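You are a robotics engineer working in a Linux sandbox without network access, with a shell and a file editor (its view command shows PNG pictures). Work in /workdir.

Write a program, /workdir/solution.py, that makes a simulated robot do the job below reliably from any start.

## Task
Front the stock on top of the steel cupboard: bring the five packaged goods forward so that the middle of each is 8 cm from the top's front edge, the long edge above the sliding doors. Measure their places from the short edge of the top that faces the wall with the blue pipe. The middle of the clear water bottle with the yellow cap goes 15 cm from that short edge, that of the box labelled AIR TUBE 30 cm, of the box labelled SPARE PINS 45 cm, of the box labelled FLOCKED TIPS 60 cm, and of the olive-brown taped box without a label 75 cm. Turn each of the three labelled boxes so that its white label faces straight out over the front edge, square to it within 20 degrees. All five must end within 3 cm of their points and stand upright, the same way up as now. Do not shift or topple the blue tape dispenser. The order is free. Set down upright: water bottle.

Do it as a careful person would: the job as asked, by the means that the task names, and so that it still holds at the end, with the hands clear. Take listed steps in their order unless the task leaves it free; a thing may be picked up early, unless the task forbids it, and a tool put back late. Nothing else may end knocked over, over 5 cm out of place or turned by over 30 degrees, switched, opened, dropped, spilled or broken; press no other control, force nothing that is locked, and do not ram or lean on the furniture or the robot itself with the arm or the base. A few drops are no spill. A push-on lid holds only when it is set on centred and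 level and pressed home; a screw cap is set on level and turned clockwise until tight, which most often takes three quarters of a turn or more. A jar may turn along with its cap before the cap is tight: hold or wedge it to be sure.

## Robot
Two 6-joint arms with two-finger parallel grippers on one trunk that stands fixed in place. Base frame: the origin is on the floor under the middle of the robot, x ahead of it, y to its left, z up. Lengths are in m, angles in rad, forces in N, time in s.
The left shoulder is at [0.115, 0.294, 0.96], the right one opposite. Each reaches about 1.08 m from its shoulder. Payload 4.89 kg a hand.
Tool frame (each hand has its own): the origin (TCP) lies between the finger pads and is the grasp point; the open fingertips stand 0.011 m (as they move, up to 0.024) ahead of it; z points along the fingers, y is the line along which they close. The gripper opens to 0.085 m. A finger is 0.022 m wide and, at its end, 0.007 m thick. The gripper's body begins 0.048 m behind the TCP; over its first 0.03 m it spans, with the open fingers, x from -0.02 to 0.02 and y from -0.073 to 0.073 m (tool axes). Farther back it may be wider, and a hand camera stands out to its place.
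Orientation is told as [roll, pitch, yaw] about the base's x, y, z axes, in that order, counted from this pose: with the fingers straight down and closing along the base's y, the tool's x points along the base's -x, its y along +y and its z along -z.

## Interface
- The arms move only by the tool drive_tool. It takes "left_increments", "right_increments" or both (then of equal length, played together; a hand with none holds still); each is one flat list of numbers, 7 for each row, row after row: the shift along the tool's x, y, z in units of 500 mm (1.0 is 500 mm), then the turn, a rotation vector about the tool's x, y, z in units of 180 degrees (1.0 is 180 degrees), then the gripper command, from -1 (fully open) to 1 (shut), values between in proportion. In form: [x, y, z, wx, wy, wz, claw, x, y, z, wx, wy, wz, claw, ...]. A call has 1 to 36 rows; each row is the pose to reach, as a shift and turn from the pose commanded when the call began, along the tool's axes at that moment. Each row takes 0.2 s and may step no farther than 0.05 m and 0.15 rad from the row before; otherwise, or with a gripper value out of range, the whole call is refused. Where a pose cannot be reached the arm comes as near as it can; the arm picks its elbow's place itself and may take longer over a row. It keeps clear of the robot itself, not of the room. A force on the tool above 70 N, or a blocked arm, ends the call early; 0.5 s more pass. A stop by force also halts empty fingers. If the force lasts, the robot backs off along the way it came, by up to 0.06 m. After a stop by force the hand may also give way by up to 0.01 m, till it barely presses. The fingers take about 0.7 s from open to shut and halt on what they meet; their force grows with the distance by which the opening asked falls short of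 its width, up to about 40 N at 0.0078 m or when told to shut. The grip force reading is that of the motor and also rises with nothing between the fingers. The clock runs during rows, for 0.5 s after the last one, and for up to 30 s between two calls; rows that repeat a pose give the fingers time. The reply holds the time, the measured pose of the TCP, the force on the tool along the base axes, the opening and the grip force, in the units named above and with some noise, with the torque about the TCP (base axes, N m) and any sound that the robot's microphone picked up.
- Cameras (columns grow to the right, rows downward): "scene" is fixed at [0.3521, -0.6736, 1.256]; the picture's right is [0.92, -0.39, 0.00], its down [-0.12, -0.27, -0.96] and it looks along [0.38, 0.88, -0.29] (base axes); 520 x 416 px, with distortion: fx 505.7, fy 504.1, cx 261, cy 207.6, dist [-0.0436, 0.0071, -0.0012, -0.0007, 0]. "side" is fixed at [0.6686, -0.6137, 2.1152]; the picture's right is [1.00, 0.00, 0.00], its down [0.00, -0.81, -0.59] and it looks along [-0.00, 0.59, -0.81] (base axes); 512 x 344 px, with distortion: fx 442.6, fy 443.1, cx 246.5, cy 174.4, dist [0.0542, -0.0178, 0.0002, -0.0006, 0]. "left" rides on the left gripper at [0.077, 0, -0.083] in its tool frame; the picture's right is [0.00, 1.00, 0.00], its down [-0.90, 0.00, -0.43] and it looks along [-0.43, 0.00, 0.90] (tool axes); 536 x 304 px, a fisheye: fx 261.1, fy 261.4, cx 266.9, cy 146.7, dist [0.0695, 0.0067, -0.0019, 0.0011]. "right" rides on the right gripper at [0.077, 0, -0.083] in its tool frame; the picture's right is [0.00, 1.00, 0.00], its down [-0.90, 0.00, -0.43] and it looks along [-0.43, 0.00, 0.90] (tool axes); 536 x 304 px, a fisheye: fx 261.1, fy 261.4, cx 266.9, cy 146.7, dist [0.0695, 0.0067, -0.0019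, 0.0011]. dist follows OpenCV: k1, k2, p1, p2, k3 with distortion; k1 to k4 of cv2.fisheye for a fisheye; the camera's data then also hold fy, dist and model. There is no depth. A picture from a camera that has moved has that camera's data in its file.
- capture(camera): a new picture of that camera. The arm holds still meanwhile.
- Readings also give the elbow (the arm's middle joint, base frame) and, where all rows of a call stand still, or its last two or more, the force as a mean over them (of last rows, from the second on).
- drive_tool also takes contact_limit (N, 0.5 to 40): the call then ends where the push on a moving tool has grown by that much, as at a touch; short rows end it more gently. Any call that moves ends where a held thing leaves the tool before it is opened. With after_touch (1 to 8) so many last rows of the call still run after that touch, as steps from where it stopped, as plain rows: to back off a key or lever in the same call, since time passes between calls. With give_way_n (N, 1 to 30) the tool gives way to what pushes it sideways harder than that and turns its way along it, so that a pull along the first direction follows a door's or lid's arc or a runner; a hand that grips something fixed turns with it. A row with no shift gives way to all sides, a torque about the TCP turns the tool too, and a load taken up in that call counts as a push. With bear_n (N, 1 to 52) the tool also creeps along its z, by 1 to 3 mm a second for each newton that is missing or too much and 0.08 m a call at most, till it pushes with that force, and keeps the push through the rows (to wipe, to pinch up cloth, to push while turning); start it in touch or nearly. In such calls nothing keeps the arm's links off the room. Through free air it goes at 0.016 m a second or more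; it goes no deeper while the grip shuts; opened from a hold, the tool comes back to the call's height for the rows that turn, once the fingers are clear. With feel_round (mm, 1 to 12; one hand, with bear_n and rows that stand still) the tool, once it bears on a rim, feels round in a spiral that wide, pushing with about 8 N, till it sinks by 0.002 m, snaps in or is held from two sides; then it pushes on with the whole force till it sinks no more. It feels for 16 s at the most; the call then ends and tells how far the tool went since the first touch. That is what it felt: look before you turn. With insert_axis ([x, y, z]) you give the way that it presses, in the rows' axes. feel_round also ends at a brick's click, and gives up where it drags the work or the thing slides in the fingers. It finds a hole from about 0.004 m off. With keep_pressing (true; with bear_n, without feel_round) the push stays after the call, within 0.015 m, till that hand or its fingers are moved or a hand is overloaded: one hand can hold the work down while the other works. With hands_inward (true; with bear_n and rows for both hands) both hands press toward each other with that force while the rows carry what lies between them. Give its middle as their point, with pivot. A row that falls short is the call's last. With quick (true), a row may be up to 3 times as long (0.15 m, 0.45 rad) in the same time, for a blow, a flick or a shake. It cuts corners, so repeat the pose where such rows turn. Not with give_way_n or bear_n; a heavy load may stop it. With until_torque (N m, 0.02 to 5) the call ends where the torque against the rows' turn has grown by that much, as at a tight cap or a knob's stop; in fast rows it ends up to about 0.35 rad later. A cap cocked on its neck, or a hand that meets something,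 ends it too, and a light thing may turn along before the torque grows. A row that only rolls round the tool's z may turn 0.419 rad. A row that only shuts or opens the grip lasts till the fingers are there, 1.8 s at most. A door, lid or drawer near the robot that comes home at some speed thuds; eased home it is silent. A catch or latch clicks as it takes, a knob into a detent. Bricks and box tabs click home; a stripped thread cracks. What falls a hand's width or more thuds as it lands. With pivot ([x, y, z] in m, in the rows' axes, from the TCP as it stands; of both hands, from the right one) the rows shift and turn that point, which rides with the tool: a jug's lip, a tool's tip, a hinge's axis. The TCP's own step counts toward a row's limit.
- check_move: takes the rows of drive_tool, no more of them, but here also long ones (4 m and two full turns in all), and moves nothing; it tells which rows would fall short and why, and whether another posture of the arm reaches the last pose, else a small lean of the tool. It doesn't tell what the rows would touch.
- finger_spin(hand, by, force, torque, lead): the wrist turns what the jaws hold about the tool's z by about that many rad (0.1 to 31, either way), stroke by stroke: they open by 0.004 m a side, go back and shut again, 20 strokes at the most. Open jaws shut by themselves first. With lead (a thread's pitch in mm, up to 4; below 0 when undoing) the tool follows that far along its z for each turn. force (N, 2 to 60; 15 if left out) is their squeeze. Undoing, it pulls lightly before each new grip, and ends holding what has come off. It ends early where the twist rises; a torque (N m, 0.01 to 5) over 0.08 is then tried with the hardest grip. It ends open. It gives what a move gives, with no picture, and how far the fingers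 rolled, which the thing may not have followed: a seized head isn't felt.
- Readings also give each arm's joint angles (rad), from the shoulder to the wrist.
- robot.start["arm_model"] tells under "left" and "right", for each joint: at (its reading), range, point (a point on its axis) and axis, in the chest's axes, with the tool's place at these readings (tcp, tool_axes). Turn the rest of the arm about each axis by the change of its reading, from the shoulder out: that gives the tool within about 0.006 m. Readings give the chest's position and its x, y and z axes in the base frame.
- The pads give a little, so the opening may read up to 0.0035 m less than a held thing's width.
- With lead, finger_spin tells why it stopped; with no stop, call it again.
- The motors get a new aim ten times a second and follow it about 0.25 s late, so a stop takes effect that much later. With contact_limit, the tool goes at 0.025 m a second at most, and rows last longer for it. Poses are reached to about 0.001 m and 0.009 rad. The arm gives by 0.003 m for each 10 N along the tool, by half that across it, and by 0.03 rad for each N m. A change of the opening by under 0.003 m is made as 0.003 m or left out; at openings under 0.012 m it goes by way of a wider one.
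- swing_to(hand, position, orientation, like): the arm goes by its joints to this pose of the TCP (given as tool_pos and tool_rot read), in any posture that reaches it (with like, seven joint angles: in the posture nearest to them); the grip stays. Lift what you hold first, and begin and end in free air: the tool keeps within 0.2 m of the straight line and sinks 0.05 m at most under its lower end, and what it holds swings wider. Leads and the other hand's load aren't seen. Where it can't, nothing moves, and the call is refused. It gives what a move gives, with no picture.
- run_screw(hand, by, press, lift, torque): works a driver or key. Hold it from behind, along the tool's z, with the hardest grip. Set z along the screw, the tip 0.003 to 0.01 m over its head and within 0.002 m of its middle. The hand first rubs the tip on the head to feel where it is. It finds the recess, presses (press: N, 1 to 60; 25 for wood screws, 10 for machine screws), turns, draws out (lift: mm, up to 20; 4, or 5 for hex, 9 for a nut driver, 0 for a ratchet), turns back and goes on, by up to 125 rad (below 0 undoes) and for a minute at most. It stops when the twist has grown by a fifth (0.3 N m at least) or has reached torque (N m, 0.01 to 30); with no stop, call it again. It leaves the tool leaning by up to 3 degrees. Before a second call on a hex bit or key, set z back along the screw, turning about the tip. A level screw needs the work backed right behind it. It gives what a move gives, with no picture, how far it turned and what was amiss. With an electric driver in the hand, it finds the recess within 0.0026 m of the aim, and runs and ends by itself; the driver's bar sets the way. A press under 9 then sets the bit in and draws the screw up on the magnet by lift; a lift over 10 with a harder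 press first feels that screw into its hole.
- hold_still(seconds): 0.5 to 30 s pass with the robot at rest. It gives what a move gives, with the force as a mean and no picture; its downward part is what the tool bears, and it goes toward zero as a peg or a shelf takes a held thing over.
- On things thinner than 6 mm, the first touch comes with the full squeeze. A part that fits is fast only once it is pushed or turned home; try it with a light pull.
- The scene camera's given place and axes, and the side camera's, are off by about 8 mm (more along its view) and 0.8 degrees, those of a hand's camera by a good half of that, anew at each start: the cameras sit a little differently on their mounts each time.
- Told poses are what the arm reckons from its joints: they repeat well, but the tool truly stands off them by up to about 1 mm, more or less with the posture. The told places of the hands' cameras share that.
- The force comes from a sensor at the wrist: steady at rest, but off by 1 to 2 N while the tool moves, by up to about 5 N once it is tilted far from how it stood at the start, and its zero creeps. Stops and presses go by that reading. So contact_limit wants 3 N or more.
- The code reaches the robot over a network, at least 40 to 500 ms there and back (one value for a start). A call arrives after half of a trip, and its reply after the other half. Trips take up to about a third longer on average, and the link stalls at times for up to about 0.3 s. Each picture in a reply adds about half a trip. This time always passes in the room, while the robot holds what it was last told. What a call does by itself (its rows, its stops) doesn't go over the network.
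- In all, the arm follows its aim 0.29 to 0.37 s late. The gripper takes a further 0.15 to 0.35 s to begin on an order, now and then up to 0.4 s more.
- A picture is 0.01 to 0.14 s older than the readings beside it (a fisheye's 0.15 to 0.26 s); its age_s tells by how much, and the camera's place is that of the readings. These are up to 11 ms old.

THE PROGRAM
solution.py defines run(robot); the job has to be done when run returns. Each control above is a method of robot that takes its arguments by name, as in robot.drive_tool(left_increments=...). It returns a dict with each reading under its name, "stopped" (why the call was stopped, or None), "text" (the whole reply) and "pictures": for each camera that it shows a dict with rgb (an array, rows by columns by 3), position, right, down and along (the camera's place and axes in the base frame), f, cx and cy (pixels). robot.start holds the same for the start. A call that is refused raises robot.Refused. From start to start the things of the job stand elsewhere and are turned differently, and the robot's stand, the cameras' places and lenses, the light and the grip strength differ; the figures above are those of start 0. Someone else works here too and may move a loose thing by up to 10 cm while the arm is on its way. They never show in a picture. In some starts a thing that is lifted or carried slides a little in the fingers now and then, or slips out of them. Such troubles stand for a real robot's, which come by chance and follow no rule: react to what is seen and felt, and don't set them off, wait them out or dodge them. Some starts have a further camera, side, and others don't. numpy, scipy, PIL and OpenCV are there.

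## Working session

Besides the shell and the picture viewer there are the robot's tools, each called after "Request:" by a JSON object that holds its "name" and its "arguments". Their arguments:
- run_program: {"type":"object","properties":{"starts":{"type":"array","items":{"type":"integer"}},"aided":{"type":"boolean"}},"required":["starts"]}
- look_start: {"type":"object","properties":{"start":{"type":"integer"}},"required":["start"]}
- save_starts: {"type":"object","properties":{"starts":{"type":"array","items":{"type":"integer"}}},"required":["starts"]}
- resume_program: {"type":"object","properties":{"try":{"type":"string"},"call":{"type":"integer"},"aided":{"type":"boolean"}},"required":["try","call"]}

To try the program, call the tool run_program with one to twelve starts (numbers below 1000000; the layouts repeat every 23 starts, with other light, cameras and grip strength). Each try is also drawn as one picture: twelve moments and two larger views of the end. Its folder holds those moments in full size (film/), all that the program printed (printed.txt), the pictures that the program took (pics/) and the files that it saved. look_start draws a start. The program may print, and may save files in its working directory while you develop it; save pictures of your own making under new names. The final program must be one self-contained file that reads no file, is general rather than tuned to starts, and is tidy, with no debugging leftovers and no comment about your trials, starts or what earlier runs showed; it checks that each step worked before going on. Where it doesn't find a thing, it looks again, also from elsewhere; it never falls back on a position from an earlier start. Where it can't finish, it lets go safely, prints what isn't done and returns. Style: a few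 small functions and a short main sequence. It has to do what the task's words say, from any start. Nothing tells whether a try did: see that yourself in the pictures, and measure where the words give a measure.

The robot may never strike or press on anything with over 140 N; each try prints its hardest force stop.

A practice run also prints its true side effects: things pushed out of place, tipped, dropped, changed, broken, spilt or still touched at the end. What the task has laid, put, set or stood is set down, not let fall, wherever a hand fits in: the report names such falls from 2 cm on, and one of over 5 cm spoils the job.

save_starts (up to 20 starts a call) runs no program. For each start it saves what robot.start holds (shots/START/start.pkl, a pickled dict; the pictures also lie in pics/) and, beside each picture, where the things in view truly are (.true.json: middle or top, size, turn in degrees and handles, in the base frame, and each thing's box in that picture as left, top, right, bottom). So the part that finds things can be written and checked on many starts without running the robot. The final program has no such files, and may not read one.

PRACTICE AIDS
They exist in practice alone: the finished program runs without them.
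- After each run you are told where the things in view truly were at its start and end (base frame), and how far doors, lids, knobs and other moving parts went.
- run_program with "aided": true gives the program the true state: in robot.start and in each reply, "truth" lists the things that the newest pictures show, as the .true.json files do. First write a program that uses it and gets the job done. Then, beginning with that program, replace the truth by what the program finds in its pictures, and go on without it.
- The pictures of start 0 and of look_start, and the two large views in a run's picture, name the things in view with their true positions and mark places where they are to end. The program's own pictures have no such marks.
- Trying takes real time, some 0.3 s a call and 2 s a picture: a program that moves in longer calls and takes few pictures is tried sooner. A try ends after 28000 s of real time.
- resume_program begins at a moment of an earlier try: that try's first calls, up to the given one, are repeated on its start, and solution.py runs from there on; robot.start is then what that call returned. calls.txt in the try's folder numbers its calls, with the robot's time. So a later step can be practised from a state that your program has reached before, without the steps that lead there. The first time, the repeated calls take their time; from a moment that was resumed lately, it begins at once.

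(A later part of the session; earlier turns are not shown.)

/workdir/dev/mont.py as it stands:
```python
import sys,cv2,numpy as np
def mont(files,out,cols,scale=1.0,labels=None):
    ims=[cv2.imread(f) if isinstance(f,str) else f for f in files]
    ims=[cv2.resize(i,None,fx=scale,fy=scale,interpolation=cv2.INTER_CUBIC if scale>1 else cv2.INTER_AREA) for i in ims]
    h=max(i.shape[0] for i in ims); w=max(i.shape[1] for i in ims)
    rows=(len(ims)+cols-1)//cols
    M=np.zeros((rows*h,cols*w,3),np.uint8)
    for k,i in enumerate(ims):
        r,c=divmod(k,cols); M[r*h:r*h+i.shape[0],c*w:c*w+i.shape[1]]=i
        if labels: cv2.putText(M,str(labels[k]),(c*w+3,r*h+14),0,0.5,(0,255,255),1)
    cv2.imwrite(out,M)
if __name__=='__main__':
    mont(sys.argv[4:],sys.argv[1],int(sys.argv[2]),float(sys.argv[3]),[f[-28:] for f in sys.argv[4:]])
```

View /workdir/dev/m.png

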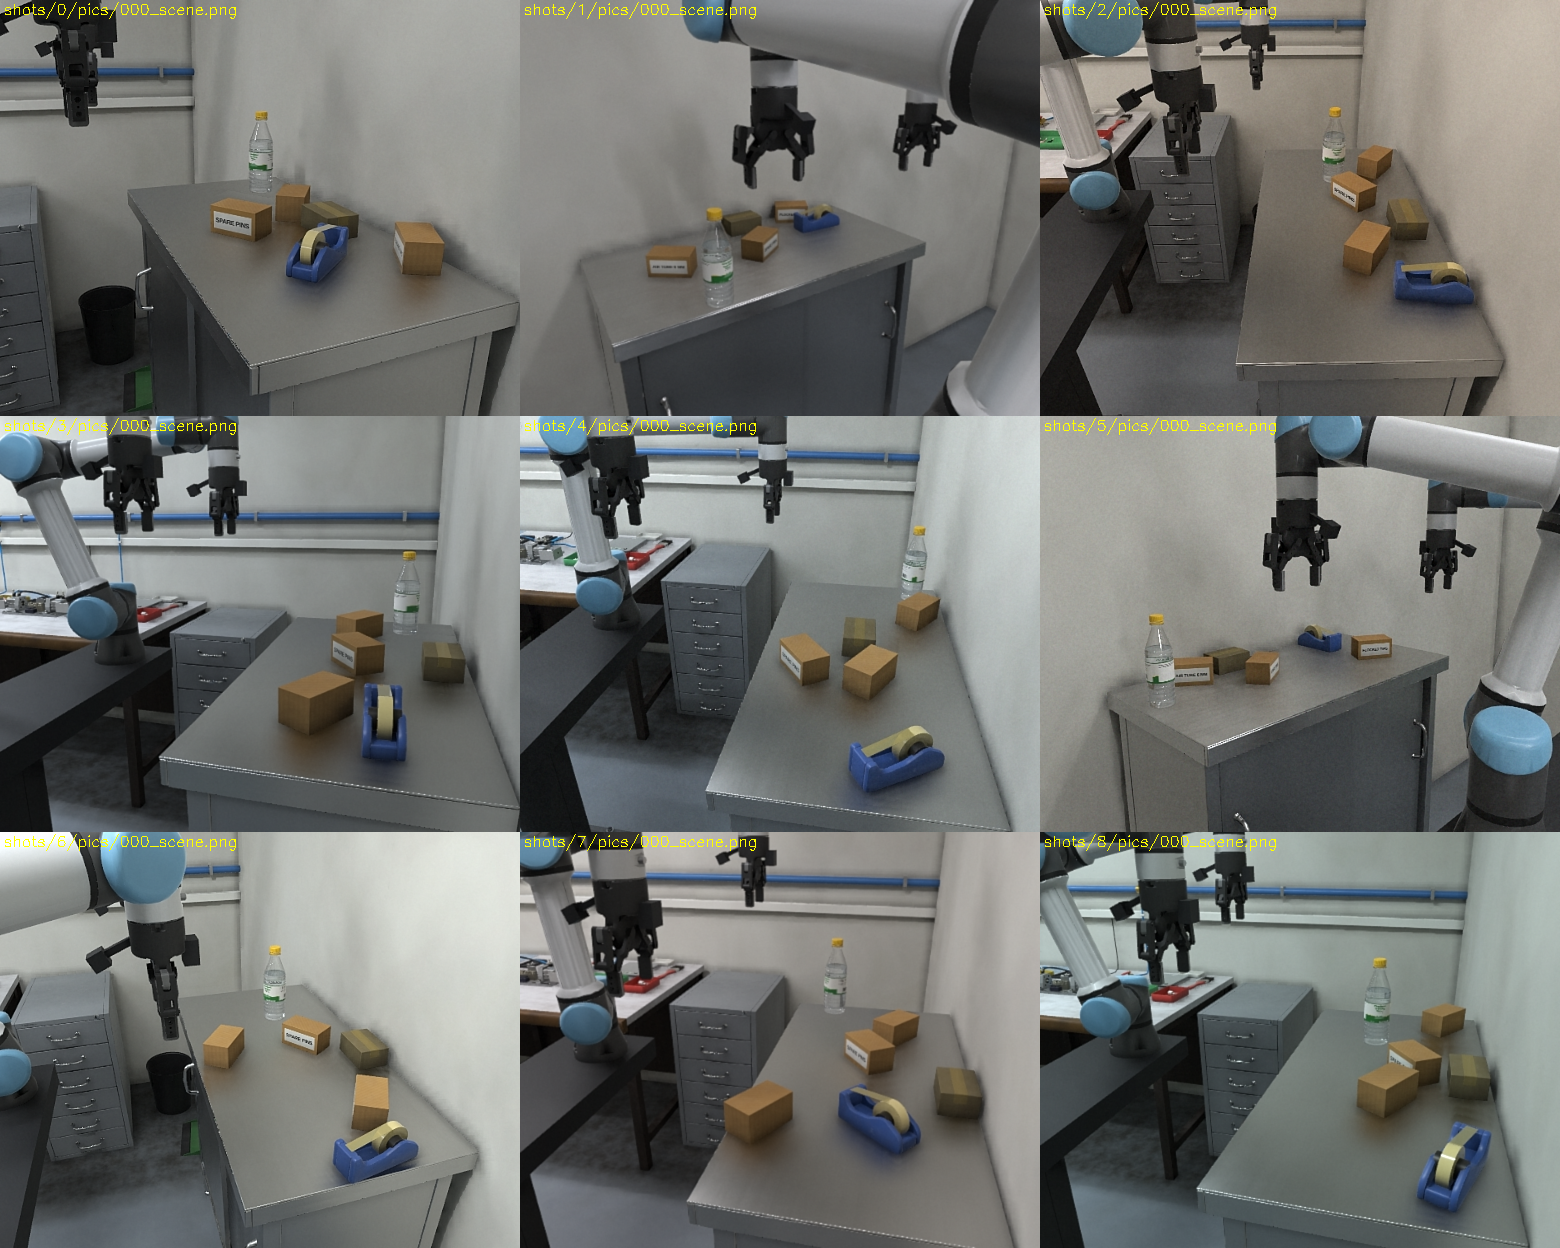

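View /workdir/dev/m2.png

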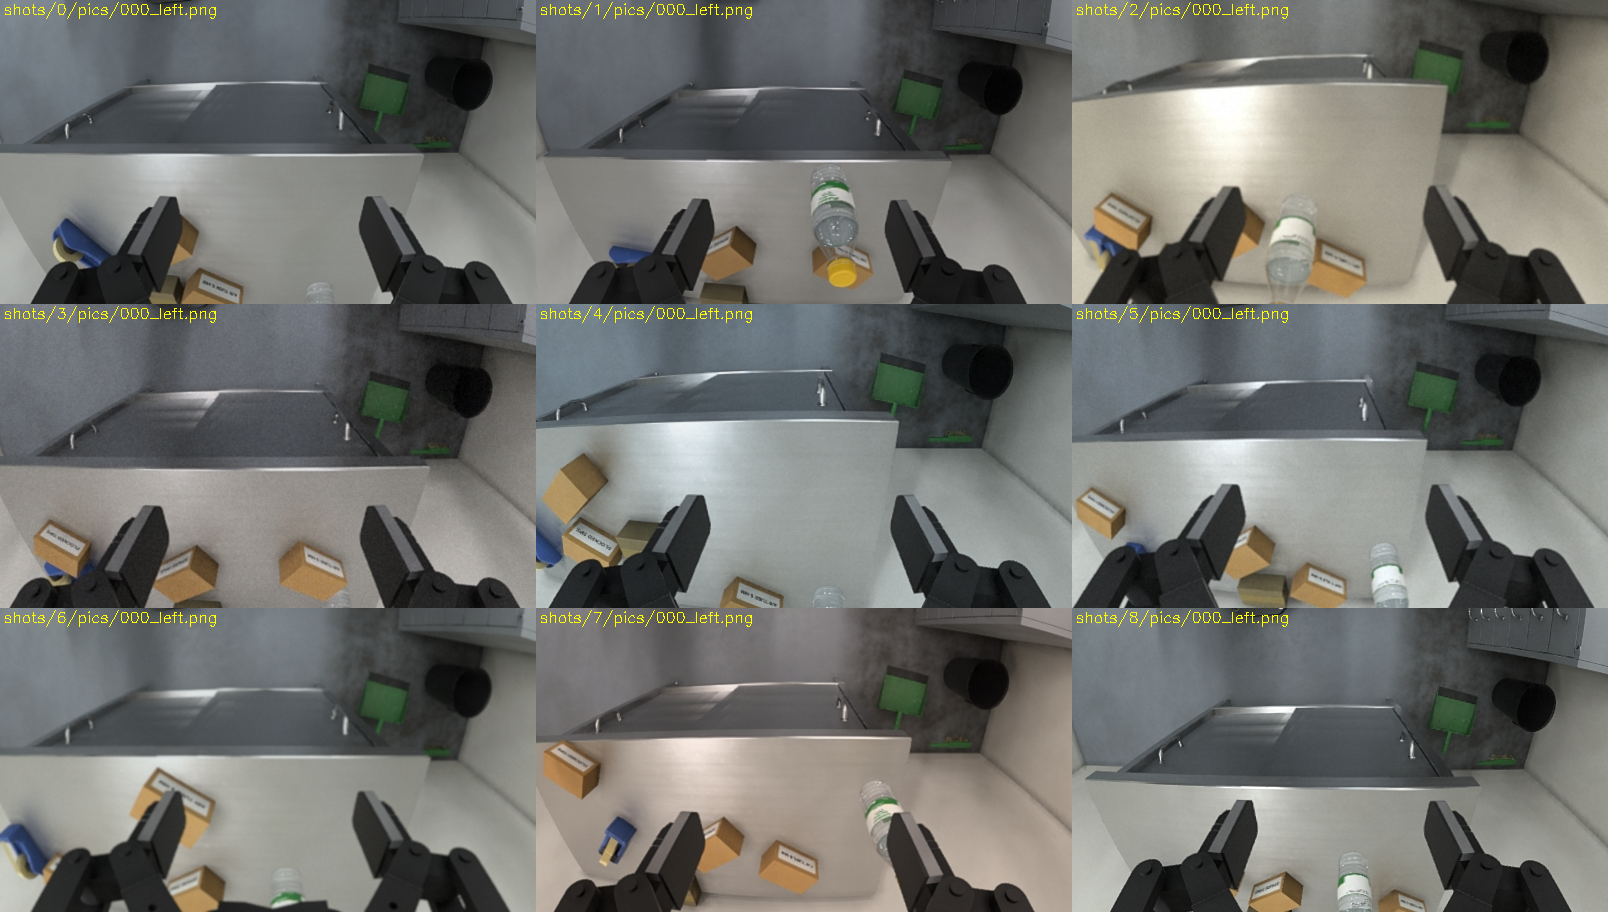

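```bash
cd /workdir; cat > dev/lib0.py <<'E'
import pickle, time
import numpy as np, cv2
from scipy.spatial.transform import Rotation as Rot
DOWN = np.diag([-1.0, 1.0, -1.0])
def rot(v): return cv2.Rodrigues(np.asarray(v, float))[0]
def rotvec(R): return Rot.from_matrix(R).as_rotvec()
def rpy(r, p, y): return Rot.from_euler('xyz', [r, p, y]).as_matrix() @ DOWN
class Arm:
    def __init__(s, robot, hand):
        s.robot, s.hand, s.last, s.claw = robot, hand, robot.start, -1.0
        s.cmd = s.pose()
    def pose(s):
        return np.array(s.last[s.hand + '_tool_pos']), rpy(*s.last[s.hand + '_tool_rot'])
    def move(s, p, R=None, claw=None, step=0.04, hold=1, **kw):
        if claw is not None: s.claw = claw
        p = np.array(p, float); p0, R0 = s.cmd
        R = R0 if R is None else R
        w = rotvec(R0.T @ R)
        n = int(max(1, np.ceil(np.linalg.norm(p - p0) / step), np.ceil(np.linalg.norm(w) / 0.13)))
        rows = []
        for t in list(np.arange(1, n + 1) / n) + [1] * hold:
            rows += list(R0.T @ (p - p0) * t / 0.5) + list(w * t / np.pi) + [s.claw]
        s.last = s.robot.drive_tool(**{s.hand + '_increments': [float(v) for v in rows]}, **kw)
        s.cmd = (p, R)
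        if s.last['stopped'] or np.linalg.norm(s.pose()[0] - p) > 0.004: s.cmd = s.pose()
        return s.last
E
cat dev/lib0.py > solution.py; cat >> solution.py <<'E'
def run(robot):
    L, Rr = Arm(robot, 'left'), Arm(robot, 'right')
    shots = []
    def cap(c):
        r = robot.capture(camera=c); shots.append((c, r['pictures'][c], r.get('truth')))
        return r
    t=time.time()
    r = Rr.move([0.40, -0.45, 1.25], rpy(0, 0, 0)); print(r['text'], list(r), list(r['pictures']), time.time()-t)
    for p, o in [([0.55, 0.55, 1.25], (0, -0.25, 0)), ([0.55, 0.25, 1.25], (0, -0.25, 0)), ([0.55, -0.05, 1.25], (0, -0.25, 0)),
                 ([0.8, 0.45, 1.22], (0, 0, -1.57)), ([0.8, 0.1, 1.22], (0, 0, 1.0)), ([0.64,0.19,1.05],(0,-0.4,0.6))]:
        r = L.move(p, rpy(*o)); print(r['stopped'], r['left_tool_pos'], r['left_tool_rot'], r['left_joint angles'], r['time'])
        r = cap('left')
    print(r['text']); print(r['truth'])
    cap('scene')
    L.move([0.64,0.19,1.25], rpy(0,-0.4,0))
    L.move([0.93, 0.35, 1.2], rpy(0, -1.2, 0), claw=1)
    cap('scene'); cap('side')
    r = L.move([1.08, 0.35, 1.2], contact_limit=4); print(r['text'])
    L.move([0.9, 0.35, 1.2])
    r = robot.check_move(left_increments=[0,0,0.2,0,0,0,1, 0,0,0.6,0,0,0,1]); print(r)
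    pickle.dump(shots, open('shots.pkl', 'wb'))
E
```

```text
(no output)
```

Request:
{"name": "run_program", "arguments": {"starts": [0], "aided": true}}

```text
start 0: the program ran to its end; ended at 30 s after 21 calls; force stops 1, the hardest at 70 N; side effects: none; picture: runs/003_start0/film.png
truly, at the start (base frame, m): water bottle middle [0.885, 0.555, 1.006], turned -63.0 degrees; stock cupboard top top [0.766, 0.25, 0.9], turned -90.0 degrees; box of air tube middle [0.868, 0.324, 0.93], turned -125.0 degrees; box of spare pins middle [0.71, 0.251, 0.93], turned -55.0 degrees; box of flocked tips middle [0.943, -0.018, 0.93], turned -119.0 degrees; small taped box middle [0.884, 0.19, 0.925], turned 0.0 degrees; tape dispenser middle [0.773, 0.037, 0.936], turned -142.0 degrees
truly, at the end (base frame, m): water bottle middle [0.885, 0.555, 1.006], turned -63.0 degrees; stock cupboard top top [0.766, 0.25, 0.9], turned -90.0 degrees; box of air tube middle [0.868, 0.324, 0.93], turned -125.0 degrees; box of spare pins middle [0.71, 0.251, 0.93], turned -55.0 degrees; box of flocked tips middle [0.943, -0.018, 0.93], turned -119.0 degrees; small taped box middle [0.884, 0.19, 0.925], turned 0.0 degrees; tape dispenser middle [0.773, 0.037, 0.936], turned -142.0 degrees; lid middle [0.885, 0.555, 1.11], turned -63.0 degrees
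3.0, 'tilt': 0, 'foot_top_z': [1.103, 1.116]}]
time: 28.3
left_tool_pos: [0.974, 0.3508, 1.198]
left_tool_rot: [-0.011, -1.196, 0.009]
left_wrist_force: [-1.7, -1.4, 1.4]
left_moment: [0.08, 0.16, 0.16]
left_grip_width: 0.0
left_grip_force: 29.6
left_joint angles: [-0.096, 0.667, 0.0, 1.162, 3.023, 1.478, -0.031]
left_elbow: [0.3231, 0.4381, 1.294]
right_tool_pos: [0.3997, -0.45, 1.2497]
right_tool_rot: [0.0, 0.0, 0.0]
right_wrist_force: [1.1, 0.3, -0.4]
right_moment: [-0.05, 0.14, 0.0]
right_grip_width: 0.0852
right_grip_force: 0.1
right_joint angles: [-0.492, -0.372, 0.0, 1.588, 1.218, 1.571, -0.492]
right_elbow: [-0.0732, -0.3411, 1.356]
left joints allow a turn about the tool's z of: [2.967, -2.967]
chest position: [-0.0001, 0.0001, 0.9599]
chest axes: [[1.0, 0.0, 0.0], [0.0, 1.0, 0.0], [0.0, 0.0, 1.0]]
stops so far: 1, the hardest at 70 N
stopped in row 2 (left hand): the force on the tool passed its limit at 70 N (the readings are from after the stop); the commanded pose is now the measured one
{'stopped': None, 'text': 'left hand would fall short: row 2 (row 2: joint 3 at its end (1 is at the shoulder); short by 0.048 m and 0.0 rad; no clear posture reaches the last pose from here)', 'left hand would fall short': 'row 2 (row 2: joint 3 at its end (1 is at the shoulder); short by 0.048 m and 0.0 rad; no clear posture reaches the last pose from here)', 'truth': [{'name': 'water bottle', 'centre': [0.885, 0.555, 1.006], 'size': [0.064, 0.064, 0.213], 'yaw': -63.0, 'tilt': 0, 'foot_top_z': [0.9, 1.113]}, {'name': 'stock cupboard top', 'top': [0.766, 0.25, 0.9], 'size': [0.89, 0.426], 'yaw': -90.0}, {'name': 'box of air tube', 'centre': [0.868, 0.324, 0.93], 'size': [0.11, 0.065, 0.06], 'yaw': -125.0, 'tilt': 0, 'foot_top_z': [0.9, 0.96]}, {'name': 'box of spare pins',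 'centre': [0.71, 0.251, 0.93], 'size': [0.11, 0.065, 0.06], 'yaw': -55.0, 'tilt': 0, 'foot_top_z': [0.9, 0.96]}, {'name': 'box of flocked tips', 'centre': [0.943, -0.018, 0.93], 'size': [0.11, 0.065, 0.06], 'yaw': -119.0, 'tilt': 0, 'foot_top_z': [0.9, 0.96]}, {'name': 'small taped box', 'centre': [0.884, 0.19, 0.925], 'size': [0.075, 0.11, 0.05], 'yaw': 0.0, 'tilt': 0, 'foot_top_z': [0.9, 0.95]}, {'name': 'tape dispenser', 'centre': [0.773, 0.037, 0.936], 'size': [0.15, 0.058, 0.072], 'yaw': -142.0, 'tilt': 0, 'foot_top_z': [0.9, 0.972]}, {'name': 'lid', 'centre': [0.885, 0.555, 1.11], 'size': [0.032, 0.032, 0.013], 'yaw': -63.0, 'tilt': 0, 'foot_top_z': [1.103, 1.116]}], 'pictures': {}}
```

```bash
cd /workdir; R=runs/003_start0; ls $R $R/pics; cat $R/calls.txt | cut -c1-200; head -c 2600 $R/printed.txt; ls runs
```

```text
runs/003_start0:
calls.txt
film
film.png
pics
printed.txt
shots.pkl
solution.py

runs/003_start0/pics:
000_left.json
000_left.png
000_right.json
000_right.png
000_scene.json
000_scene.png
000_side.json
000_side.png
004_left.json
004_left.png
006_left.json
006_left.png
009_left.json
009_left.png
011_left.json
011_left.png
014_left.json
014_left.png
016_left.json
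016_left.png
017_scene.json
017_scene.png
020_scene.json
020_scene.png
021_side.json
021_side.png
1 3.1 s drive_tool
2 5.1 s drive_tool
3 5.2 s capture
4 7.7 s drive_tool
5 7.8 s capture
6 10.4 s drive_tool
7 10.5 s capture
8 14.3 s drive_tool
9 14.4 s capture
10 17.8 s drive_tool
11 17.8 s capture
12 20.3 s drive_tool
13 20.4 s capture
14 20.6 s capture
15 22.5 s drive_tool
16 25.3 s drive_tool
17 25.4 s capture
18 25.5 s capture
19 28.3 s drive_tool
20 29.6 s drive_tool
21 29.7 s check_move
time: 3.1
left_tool_pos: [0.4444, 0.4419, 1.1657]
left_tool_rot: [0.0, 0.002, 0.0]
left_wrist_force: [-0.1, 0.5, 0.2]
left_moment: [-0.07, 0.0, -0.01]
left_grip_width: 0.0852
left_grip_force: 0.1
left_joint angles: [-0.412, -0.307, 0.0, 1.768, 1.461, 1.571, -0.412]
left_elbow: [-0.055, 0.3618, 1.3651]
right_tool_pos: [0.3997, -0.4497, 1.2496]
right_tool_rot: [0.002, 0.0, 0.0]
right_wrist_force: [0.2, 0.5, -0.3]
right_moment: [-0.07, 0.03, 0.0]
right_grip_width: 0.0852
right_grip_force: 0.0
right_joint angles: [-0.492, -0.372, 0.0, 1.588, 1.216, 1.569, -0.492]
right_elbow: [-0.0731, -0.341, 1.3562]
right joints allow a turn about the tool's z of: [3.491, -2.443]
chest position: [-0.0001, 0.0001, 0.9599]
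chest axes: [[1.0, 0.0, 0.0], [0.0, 1.0, 0.0], [0.0, 0.0, 1.0]] ['stopped', 'text', 'time', 'left_tool_pos', 'left_tool_rot', 'left_wrist_force', 'left_moment', 'left_grip_width', 'left_grip_force', 'left_joint angles', 'left_elbow', 'right_tool_pos', 'right_tool_rot', 'right_wrist_force', 'right_moment', 'right_grip_width', 'right_grip_force', 'right_joint angles', 'right_elbow', "right joints allow a turn about the tool's z of", 'chest position', 'chest axes', 'truth', 'pictures'] [] 4.209614276885986
None [0.55, 0.5497, 1.2503] [-0.004, -0.248, 0.0] [-0.597, -0.122, 0.0, 1.48, 1.562, 1.429, -0.583] 5.1
None [0.5502, 0.2495, 1.2501] [-0.002, -0.248, -0.002] [0.082, -0.091, 0.0, 1.463, 1.621, 1.59, 0.079] 7.7
None [0.5498, -0.0502, 1.2502] [0.0, -0.25, -0.002] [0.618, 0.354, 0.0, 0.944, 1.503, 1.714, 0.602] 10.4
None [0.8002, 0.4496, 1.2197] [0.002, 0.0, -1.572] [-0.222, 0.726, 0.0, 0.356, 1.084, 1.569, -1.794] 14.3
None [0.7981, 0.2399, 1.219] [0.0, -0.012, -0.028] [0.061, 0.859, 0.0, 0.11, 0.981, 1.571, 0.033] 17.8
None [0.639, 0.1904, 1.0508] [-0.002, -0.396, 0.597] [0.276, 0.218, 0.0, 1.682, 2.164, 1.869, 0.833] 20.3
taken
[{'name': 'water bottle', 'centre': [0.885, 0.555, 1.006], 'size': [0.064, 0.064, 0.213], 'yaw': -63.0, 'tilt': 0, 'foot_top_z': [0.9, 1.113]}, {'name': 'stock cupboard top', 'top': [0.766, 0.25, 0.9], 'size': [0.89, 0.426], 'yaw': -90.0}, {'name': 'box of air tube', 'centre': [0.868, 0.324, 0.93], 'size': [0.11, 0.065, 0.06], 'yaw': -125.0, 'tilt': 0, 'foot_top_z': [0.9, 0.96]}, {'name': 'box of spare pins', 'centre': [0.71, 0.251, 0.93], 'size': [0.11, 0.065, 0.06], 'yaw': -55.0, 'tilt': 0, 'foot_top_z': [0.9, 0.96]}, {'name': 'box of flocked tips', 'centre': [0.943, -0.018, 0.93], 'size': [0.11, 0.065, 0.06], 'yaw': -119.0, 'tilt': 0, 'foot_top_z':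 [0.9, 0.96]}, {'name': 'small taped box', 'centre': [0.884, 0.19, 0.925], 'size': 003_start0
```

View /workdir/runs/003_start0/film.png

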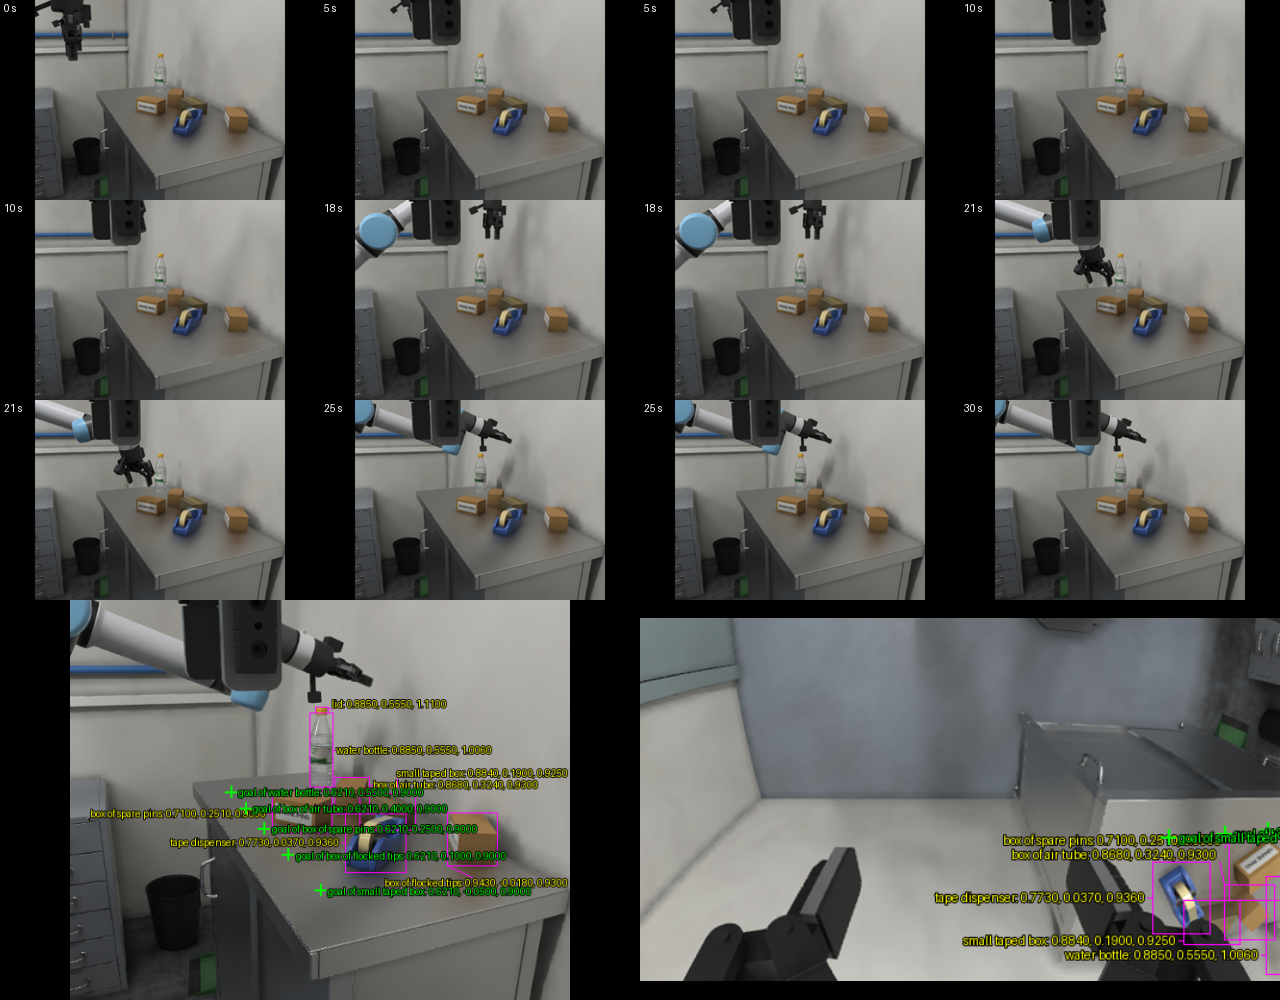

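```bash
cd /workdir; R=runs/003_start0; python3 dev/mont.py dev/m.png 2 1.5 $R/pics/{004,006,009,011,014,016}_left.png; python3 -c "
import cv2
a=cv2.imread('$R/pics/020_scene.png')[0:200,100:400]; b=cv2.imread('$R/pics/017_scene.png')[0:200,50:350]
import numpy as np
cv2.imwrite('dev/m2.png',cv2.resize((255*(np.hstack([a,b])/255)**0.6).astype('uint8'),None,fx=2.5,fy=2.5,interpolation=cv2.INTER_CUBIC))"
```

```text
(no output)
```

View /workdir/dev/m.png

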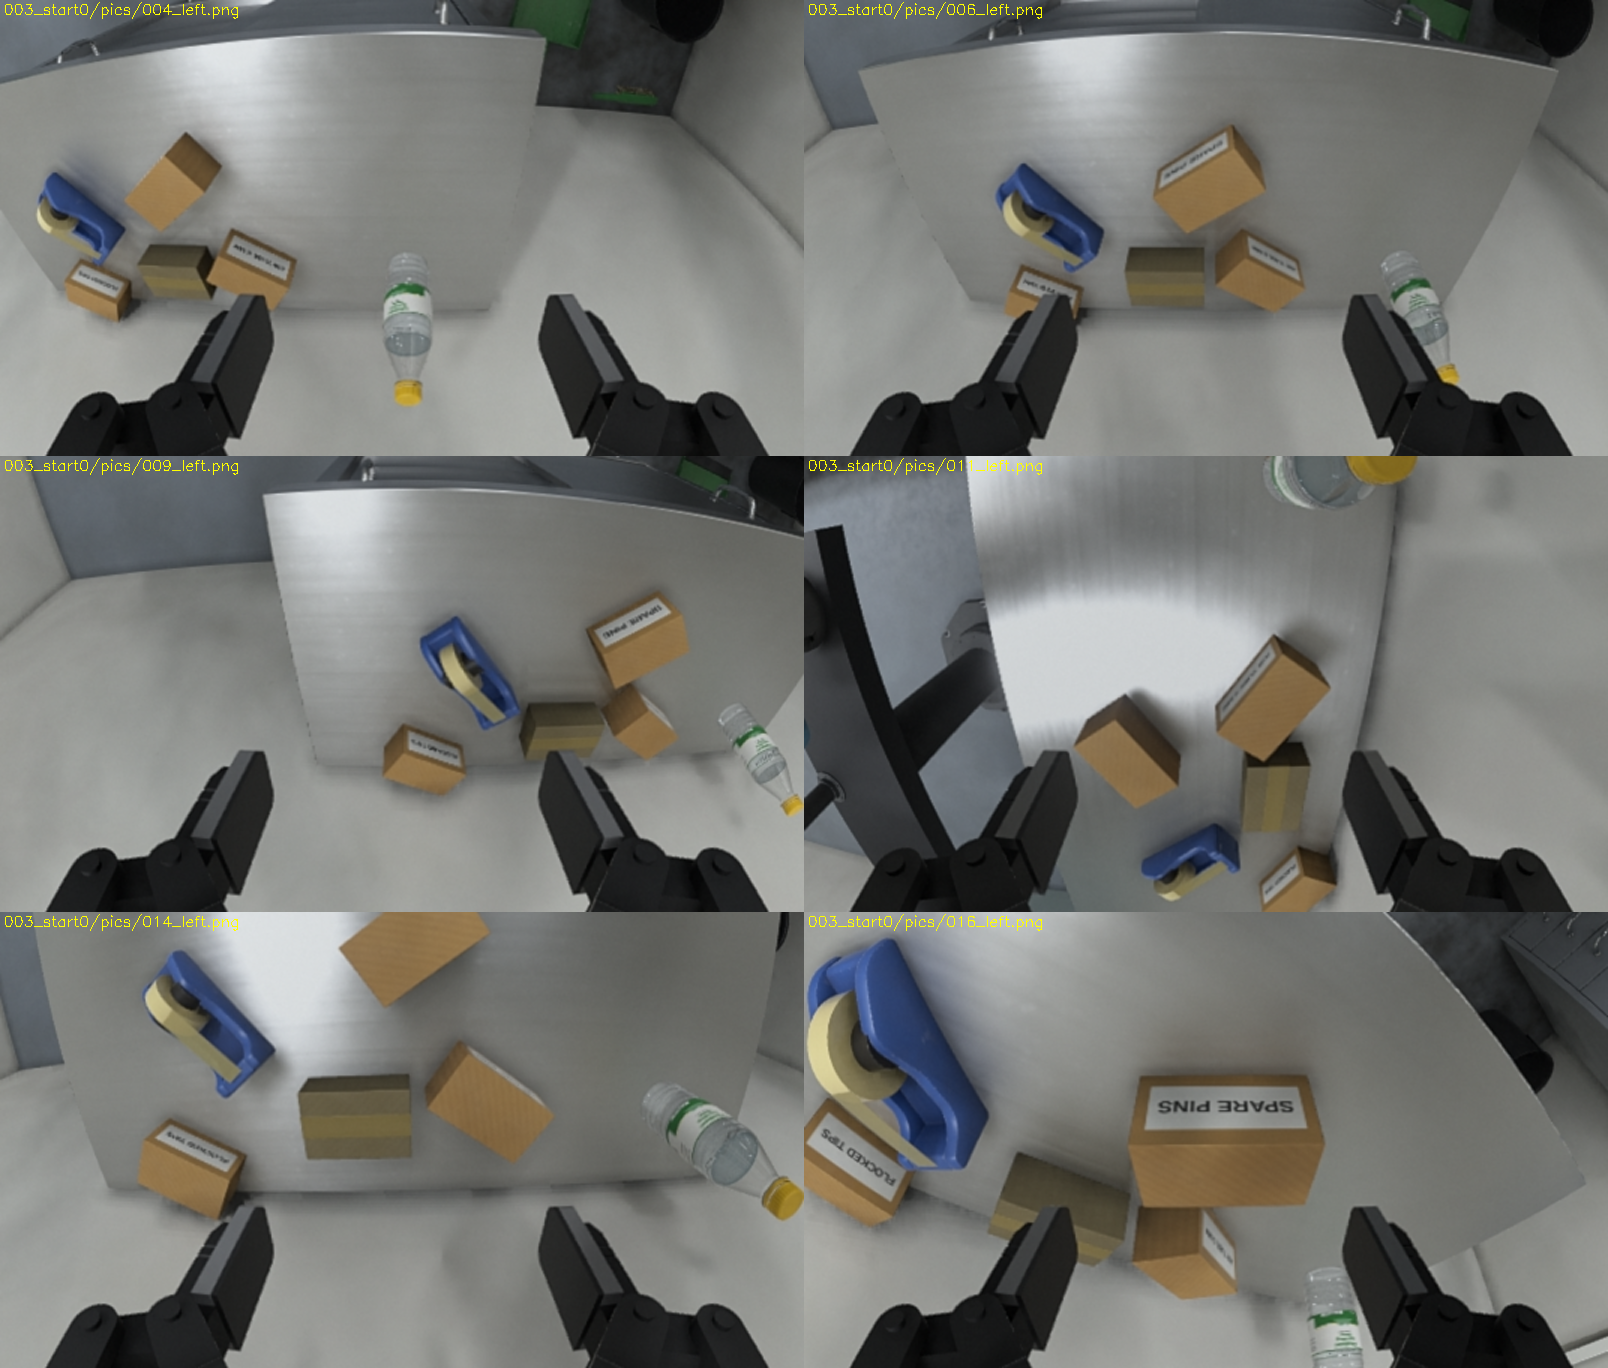

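View /workdir/dev/m2.png

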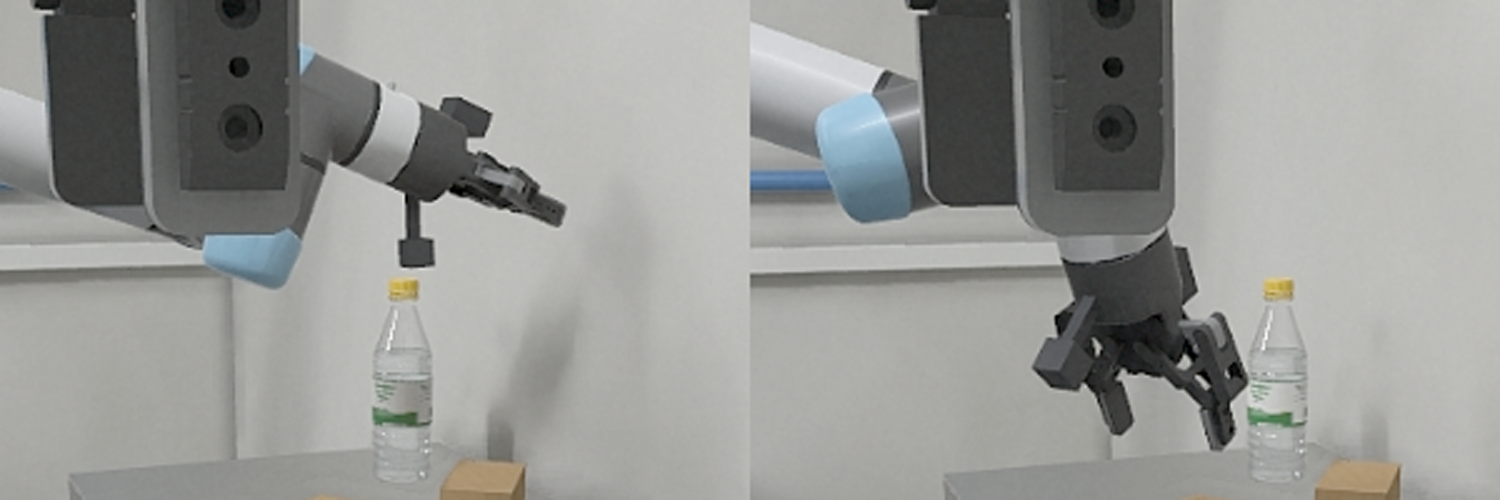

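```bash
cd /workdir; cat >> dev/lib0.py <<'E'
def touch(A, d, dist, lim=4):
    d = np.array(d, float)
    for k in range(int(np.ceil(dist / 0.06))):
        r = A.move(A.cmd[0] + d * min(0.06, dist - 0.06 * k), step=0.002, contact_limit=lim)
        if r['stopped']: break
    print('touch', r[A.hand + '_tool_pos'], r[A.hand + '_wrist_force'], r['stopped'], r['time'])
    return r
def truth(robot, cam, name):
    r = robot.capture(camera=cam)
    return [(t['centre'], t['yaw'], t['tilt']) for t in r['truth'] if name in t['name']]
E
cat dev/lib0.py > solution.py; cat >> solution.py <<'E'
def run(robot):
    L, Rr = Arm(robot, 'left'), Arm(robot, 'right')
    t=time.time()
    r = Rr.move([0.25, -0.5, 1.3], rpy(0, 0, 0))
    L.move([0.55, 0.2, 1.25], rpy(0, -0.25, 0)); robot.capture(camera='left')
    L.move([0.9, 0.25, 1.1], rpy(0, -0.8, 0), claw=1)
    L.move([0.95, 0.25, 1.05])
    touch(L, [1,0,0], 0.06)
    L.move([0.96, 0.25, 0.98])
    touch(L, [1,0,0], 0.06)
    L.move([0.93, 0.25, 1.05])
    print(time.time()-t)
    # drag
    print(truth(robot,'left','small'))
    L.move([0.94, 0.08, 1.02], rpy(0,-0.6,-0.35))
    L.move([0.955, 0.08, 0.99])
    touch(L, [0,0,-1], 0.05)
    robot.capture(camera='scene')
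    p, R = L.cmd
    r = L.move(p + [-0.03, 0, 0], step=0.005, bear_n=8, insert_axis=list(R.T @ [0,0,-1]))
    print(r['text'])
    print(truth(robot,'left','small'))
    p, R = L.cmd
    r = L.move(p + [-0.08, 0, 0], step=0.008, bear_n=8, insert_axis=list(R.T @ [0,0,-1]))
    print(r['text'])
    print(truth(robot,'left','small'))
    robot.capture(camera='scene')
    L.move(L.cmd[0] + [0, 0, 0.1])
    print(truth(robot,'left','small'))
    print(time.time()-t)
E
```

```text
(no output)
```

Request:
{"name": "run_program", "arguments": {"starts": [22], "aided": true}}

```text
start 22: the program ran to its end; ended at 33 s after 21 calls; force stops 0; side effects: none; picture: runs/004_start22/film.png
truly, at the start (base frame, m): water bottle middle [0.715, 0.435, 1.006], turned 20.0 degrees; stock cupboard top top [0.766, 0.25, 0.9], turned -90.0 degrees; box of air tube middle [0.935, 0.584, 0.93], turned -125.0 degrees; box of spare pins middle [0.728, 0.247, 0.93], turned -55.0 degrees; box of flocked tips middle [0.704, 0.083, 0.93], turned -120.0 degrees; small taped box middle [0.962, 0.076, 0.925], turned 0.0 degrees; tape dispenser middle [0.946, -0.087, 0.936], turned -75.0 degrees; lid middle [0.715, 0.435, 1.11], turned 20.0 degrees
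truly, at the end (base frame, m): water bottle middle [0.715, 0.435, 1.006], turned 20.0 degrees; stock cupboard top top [0.766, 0.25, 0.9], turned -90.0 degrees; box of air tube middle [0.935, 0.584, 0.93], turned -125.0 degrees; box of spare pins middle [0.728, 0.247, 0.93], turned -55.0 degrees; box of flocked tips middle [0.704, 0.083, 0.93], turned -120.0 degrees; small taped box middle [0.857, 0.076, 0.925], turned -2.0 degrees; tape dispenser middle [0.946, -0.087, 0.936], turned -75.0 degrees; lid middle [0.715, 0.435, 1.11], turned 20.0 degrees
touch [0.975, 0.2496, 1.0491] [0.4, -1.9, -2.0] stopped in row 16 (left hand): the force on the tool changed by as much as was asked; the commanded pose now lies on the row's line, as far along as the tool got 14.4
touch [0.9751, 0.2502, 0.9805] [0.6, -1.9, -2.3] stopped in row 10 (left hand): the force on the tool changed by as much as was asked; the commanded pose now lies on the row's line, as far along as the tool got 18.2
34.41703248023987
[([0.962, 0.076, 0.925], 0.0, 0)]
touch [0.9553, 0.0797, 0.9757] [1.4, -1.7, 0.4] stopped in row 11 (left hand): the force on the tool changed by as much as was asked; the commanded pose now lies on the row's line, as far along as the tool got 25.6
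time: 28.0
left_tool_pos: [0.9264, 0.0806, 0.9751]
left_tool_rot: [0.0, -0.614, -0.347]
left_wrist_force: [4.7, -1.8, 6.7]
left_moment: [0.13, -0.08, 0.14]
left_grip_width: 0.0
left_grip_force: 14.2
left_joint angles: [0.208, 0.867, 0.0, 1.012, 2.489, 1.491, -0.113]
left_elbow: [0.3761, 0.346, 1.235]
right_tool_pos: [0.2503, -0.5001, 1.2996]
right_tool_rot: [-0.002, 0.0, 0.0]
right_wrist_force: [-0.4, -0.2, -0.2]
right_moment: [0.03, -0.07, 0.0]
right_grip_width: 0.0853
right_grip_force: 0.0
right_joint angles: [-1.103, -0.637, 0.0, 1.55, 0.913, 1.571, -1.105]
right_elbow: [-0.048, -0.191, 1.3011]
left joints allow a turn about the tool's z of: [2.793, -3.142]
chest position: [-0.0, -0.0, 0.9599]
chest axes: [[1.0, 0.0, 0.0002], [0.0, 1.0, 0.0], [-0.0002, 0.0, 1.0]]
[([0.934, 0.077, 0.925], 0.0, 0)]
time: 31.0
left_tool_pos: [0.8462, 0.0796, 0.9751]
left_tool_rot: [-0.002, -0.614, -0.347]
left_wrist_force: [5.3, -2.2, 8.3]
left_moment: [0.17, -0.08, 0.15]
left_grip_width: 0.0
left_grip_force: 13.8
left_joint angles: [0.232, 0.691, 0.0, 1.333, 2.637, 1.503, -0.094]
left_elbow: [0.322, 0.3509, 1.287]
right_tool_pos: [0.2503, -0.5001, 1.2996]
right_tool_rot: [-0.002, 0.0, 0.0]
right_wrist_force: [-0.8, 0.1, -0.6]
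right_moment: [-0.02, -0.13, 0.01]
right_grip_width: 0.0853
right_grip_force: 0.0
right_joint angles: [-1.103, -0.637, 0.0, 1.55, 0.913, 1.571, -1.103]
right_elbow: [-0.048, -0.191, 1.3011]
left joints allow a turn about the tool's z of: [2.967, -3.142]
chest position: [-0.0001, -0.0, 0.9599]
chest axes: [[1.0, 0.0, 0.0002], [0.0, 1.0, 0.0], [-0.0002, 0.0, 1.0]]
[([0.858, 0.075, 0.925], -2.0, 0)]
[([0.857, 0.076, 0.925], -2.0, 0)]
65.37213826179504
```

```bash
cd /workdir; R=$(ls -d runs/* | tail -1); grep -v -E "^(right_|chest|left_elbow|left joints)" $R/printed.txt
```

```text
touch [0.975, 0.2496, 1.0491] [0.4, -1.9, -2.0] stopped in row 16 (left hand): the force on the tool changed by as much as was asked; the commanded pose now lies on the row's line, as far along as the tool got 14.4
touch [0.9751, 0.2502, 0.9805] [0.6, -1.9, -2.3] stopped in row 10 (left hand): the force on the tool changed by as much as was asked; the commanded pose now lies on the row's line, as far along as the tool got 18.2
34.41703248023987
[([0.962, 0.076, 0.925], 0.0, 0)]
touch [0.9553, 0.0797, 0.9757] [1.4, -1.7, 0.4] stopped in row 11 (left hand): the force on the tool changed by as much as was asked; the commanded pose now lies on the row's line, as far along as the tool got 25.6
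time: 28.0
left_tool_pos: [0.9264, 0.0806, 0.9751]
left_tool_rot: [0.0, -0.614, -0.347]
left_wrist_force: [4.7, -1.8, 6.7]
left_moment: [0.13, -0.08, 0.14]
left_grip_width: 0.0
left_grip_force: 14.2
left_joint angles: [0.208, 0.867, 0.0, 1.012, 2.489, 1.491, -0.113]
[([0.934, 0.077, 0.925], 0.0, 0)]
time: 31.0
left_tool_pos: [0.8462, 0.0796, 0.9751]
left_tool_rot: [-0.002, -0.614, -0.347]
left_wrist_force: [5.3, -2.2, 8.3]
left_moment: [0.17, -0.08, 0.15]
left_grip_width: 0.0
left_grip_force: 13.8
left_joint angles: [0.232, 0.691, 0.0, 1.333, 2.637, 1.503, -0.094]
[([0.858, 0.075, 0.925], -2.0, 0)]
[([0.857, 0.076, 0.925], -2.0, 0)]
65.37213826179504
```

```bash
cd /workdir; cat > dev/t1.py <<'E'
import pickle,numpy as np,cv2,sys
sys.path.insert(0,'dev')
from lib0 import *
sh=pickle.load(open('runs/003_start0/shots.pkl','rb'))
pic=sh[0][1]
K=np.array([[pic['f'],0,pic['cx']],[0,pic['fy'],pic['cy']],[0,0,1]])
C=np.array([[0,1,0],[-0.903,0,-0.43],[-0.43,0,0.903]]); c0=np.array([0.077,0,-0.083])
# rectify the fingers onto the tool plane x = 0.011
ys=np.arange(-0.09,0.09,0.00025); zs=np.arange(0.03,-0.06,-0.00025)
Y,Z=np.meshgrid(ys,zs); P=np.stack([np.full_like(Y,0.012),Y,Z],-1)
Q=(P-c0)@C.T
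uv=cv2.fisheye.distortPoints((Q[...,:2]/Q[...,2:]).reshape(-1,1,2),K,np.array(pic['dist'])).reshape(Y.shape+(2,)).astype('f')
im=cv2.remap((255*(pic['rgb']/255)**0.5).astype('uint8'),uv[...,0],uv[...,1],cv2.INTER_LINEAR)
for y in np.arange(-0.08,0.081,0.01): cv2.line(im,(int((y+0.09)*4000),0),(int((y+0.09)*4000),400),(0,255,0) ,1); cv2.putText(im,'%d'%round(y*1000),(int((y+0.09)*4000),12),0,0.35,(0,0,255))
for z in np.arange(-0.05,0.021,0.01): cv2.line(im,(0,int((0.03-z)*4000)),(720,int((0.03-z)*4000)),(0,255,0),1); cv2.putText(im,'%d'%round(z*1000),(350,int((0.03-z)*4000)),0,0.35,(0,0,255))
b=cv2.imread('shots/3/pics/000_scene.png')[0:144,90:260]; b=cv2.resize((255*(b/255)**0.5).astype('uint8'),None,fx=2.5,fy=2.5,interpolation=cv2.INTER_CUBIC)
cv2.imwrite('dev/m.png',np.hstack([im[:360],b]))
for p,o,q in [([0.55, 0.5497, 1.2503],[-0.004, -0.248, 0.0],[-0.597, -0.122, 0.0, 1.48, 1.562, 1.429, -0.583]),([0.639, 0.1904, 1.0508],[-0.002, -0.396, 0.597],[0.276, 0.218, 0.0, 1.682, 2.164, 1.869, 0.833]),([0.7981, 0.2399, 1.219],[0.0, -0.012, -0.028],[0.061, 0.859, 0.0, 0.11, 0.981, 1.571, 0.033]),([0.9264, 0.0806, 0.9751],[0.0, -0.614, -0.347],[0.208, 0.867, 0.0, 1.012, 2.489, 1.491, -0.113])]:
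    R=rpy(*o); z=R[:,2]; W=np.array(p)-0.242*z-[0.06,0.42,0.96]; h=np.arctan2(W[1],W[0])+np.arcsin(0.134/np.hypot(*W[:2]))
    out=np.array([np.cos(h),np.sin(h),0]); lat=np.array([np.sin(h),-np.cos(h),0]); a=np.cross(lat,z); a/=np.linalg.norm(a)
    P5=W-0.1*a; D=np.hypot(P5@out,P5[2]); print(-h,q[0],np.arccos((D*D-.425**2-.392**2)/(2*.425*.392)),q[3],np.arccos(-a@R[:,0]),q[6],D)
E
python3 dev/t1.py
```

```text
-0.5969982838562494 -0.597 1.479615529897771 1.48 0.5829466622271735 -0.583 0.6038446495476308
0.2766157025345898 0.276 1.6824298440835432 1.682 0.8332706724406652 0.833 0.545132938709754
0.06216079744485553 0.061 0.10173248836515343 0.11 0.034158339809765556 0.033 0.8159450103993837
0.20781027360499468 0.208 1.011693974289422 1.012 0.11401059049270523 -0.113 0.7148613565834872
```

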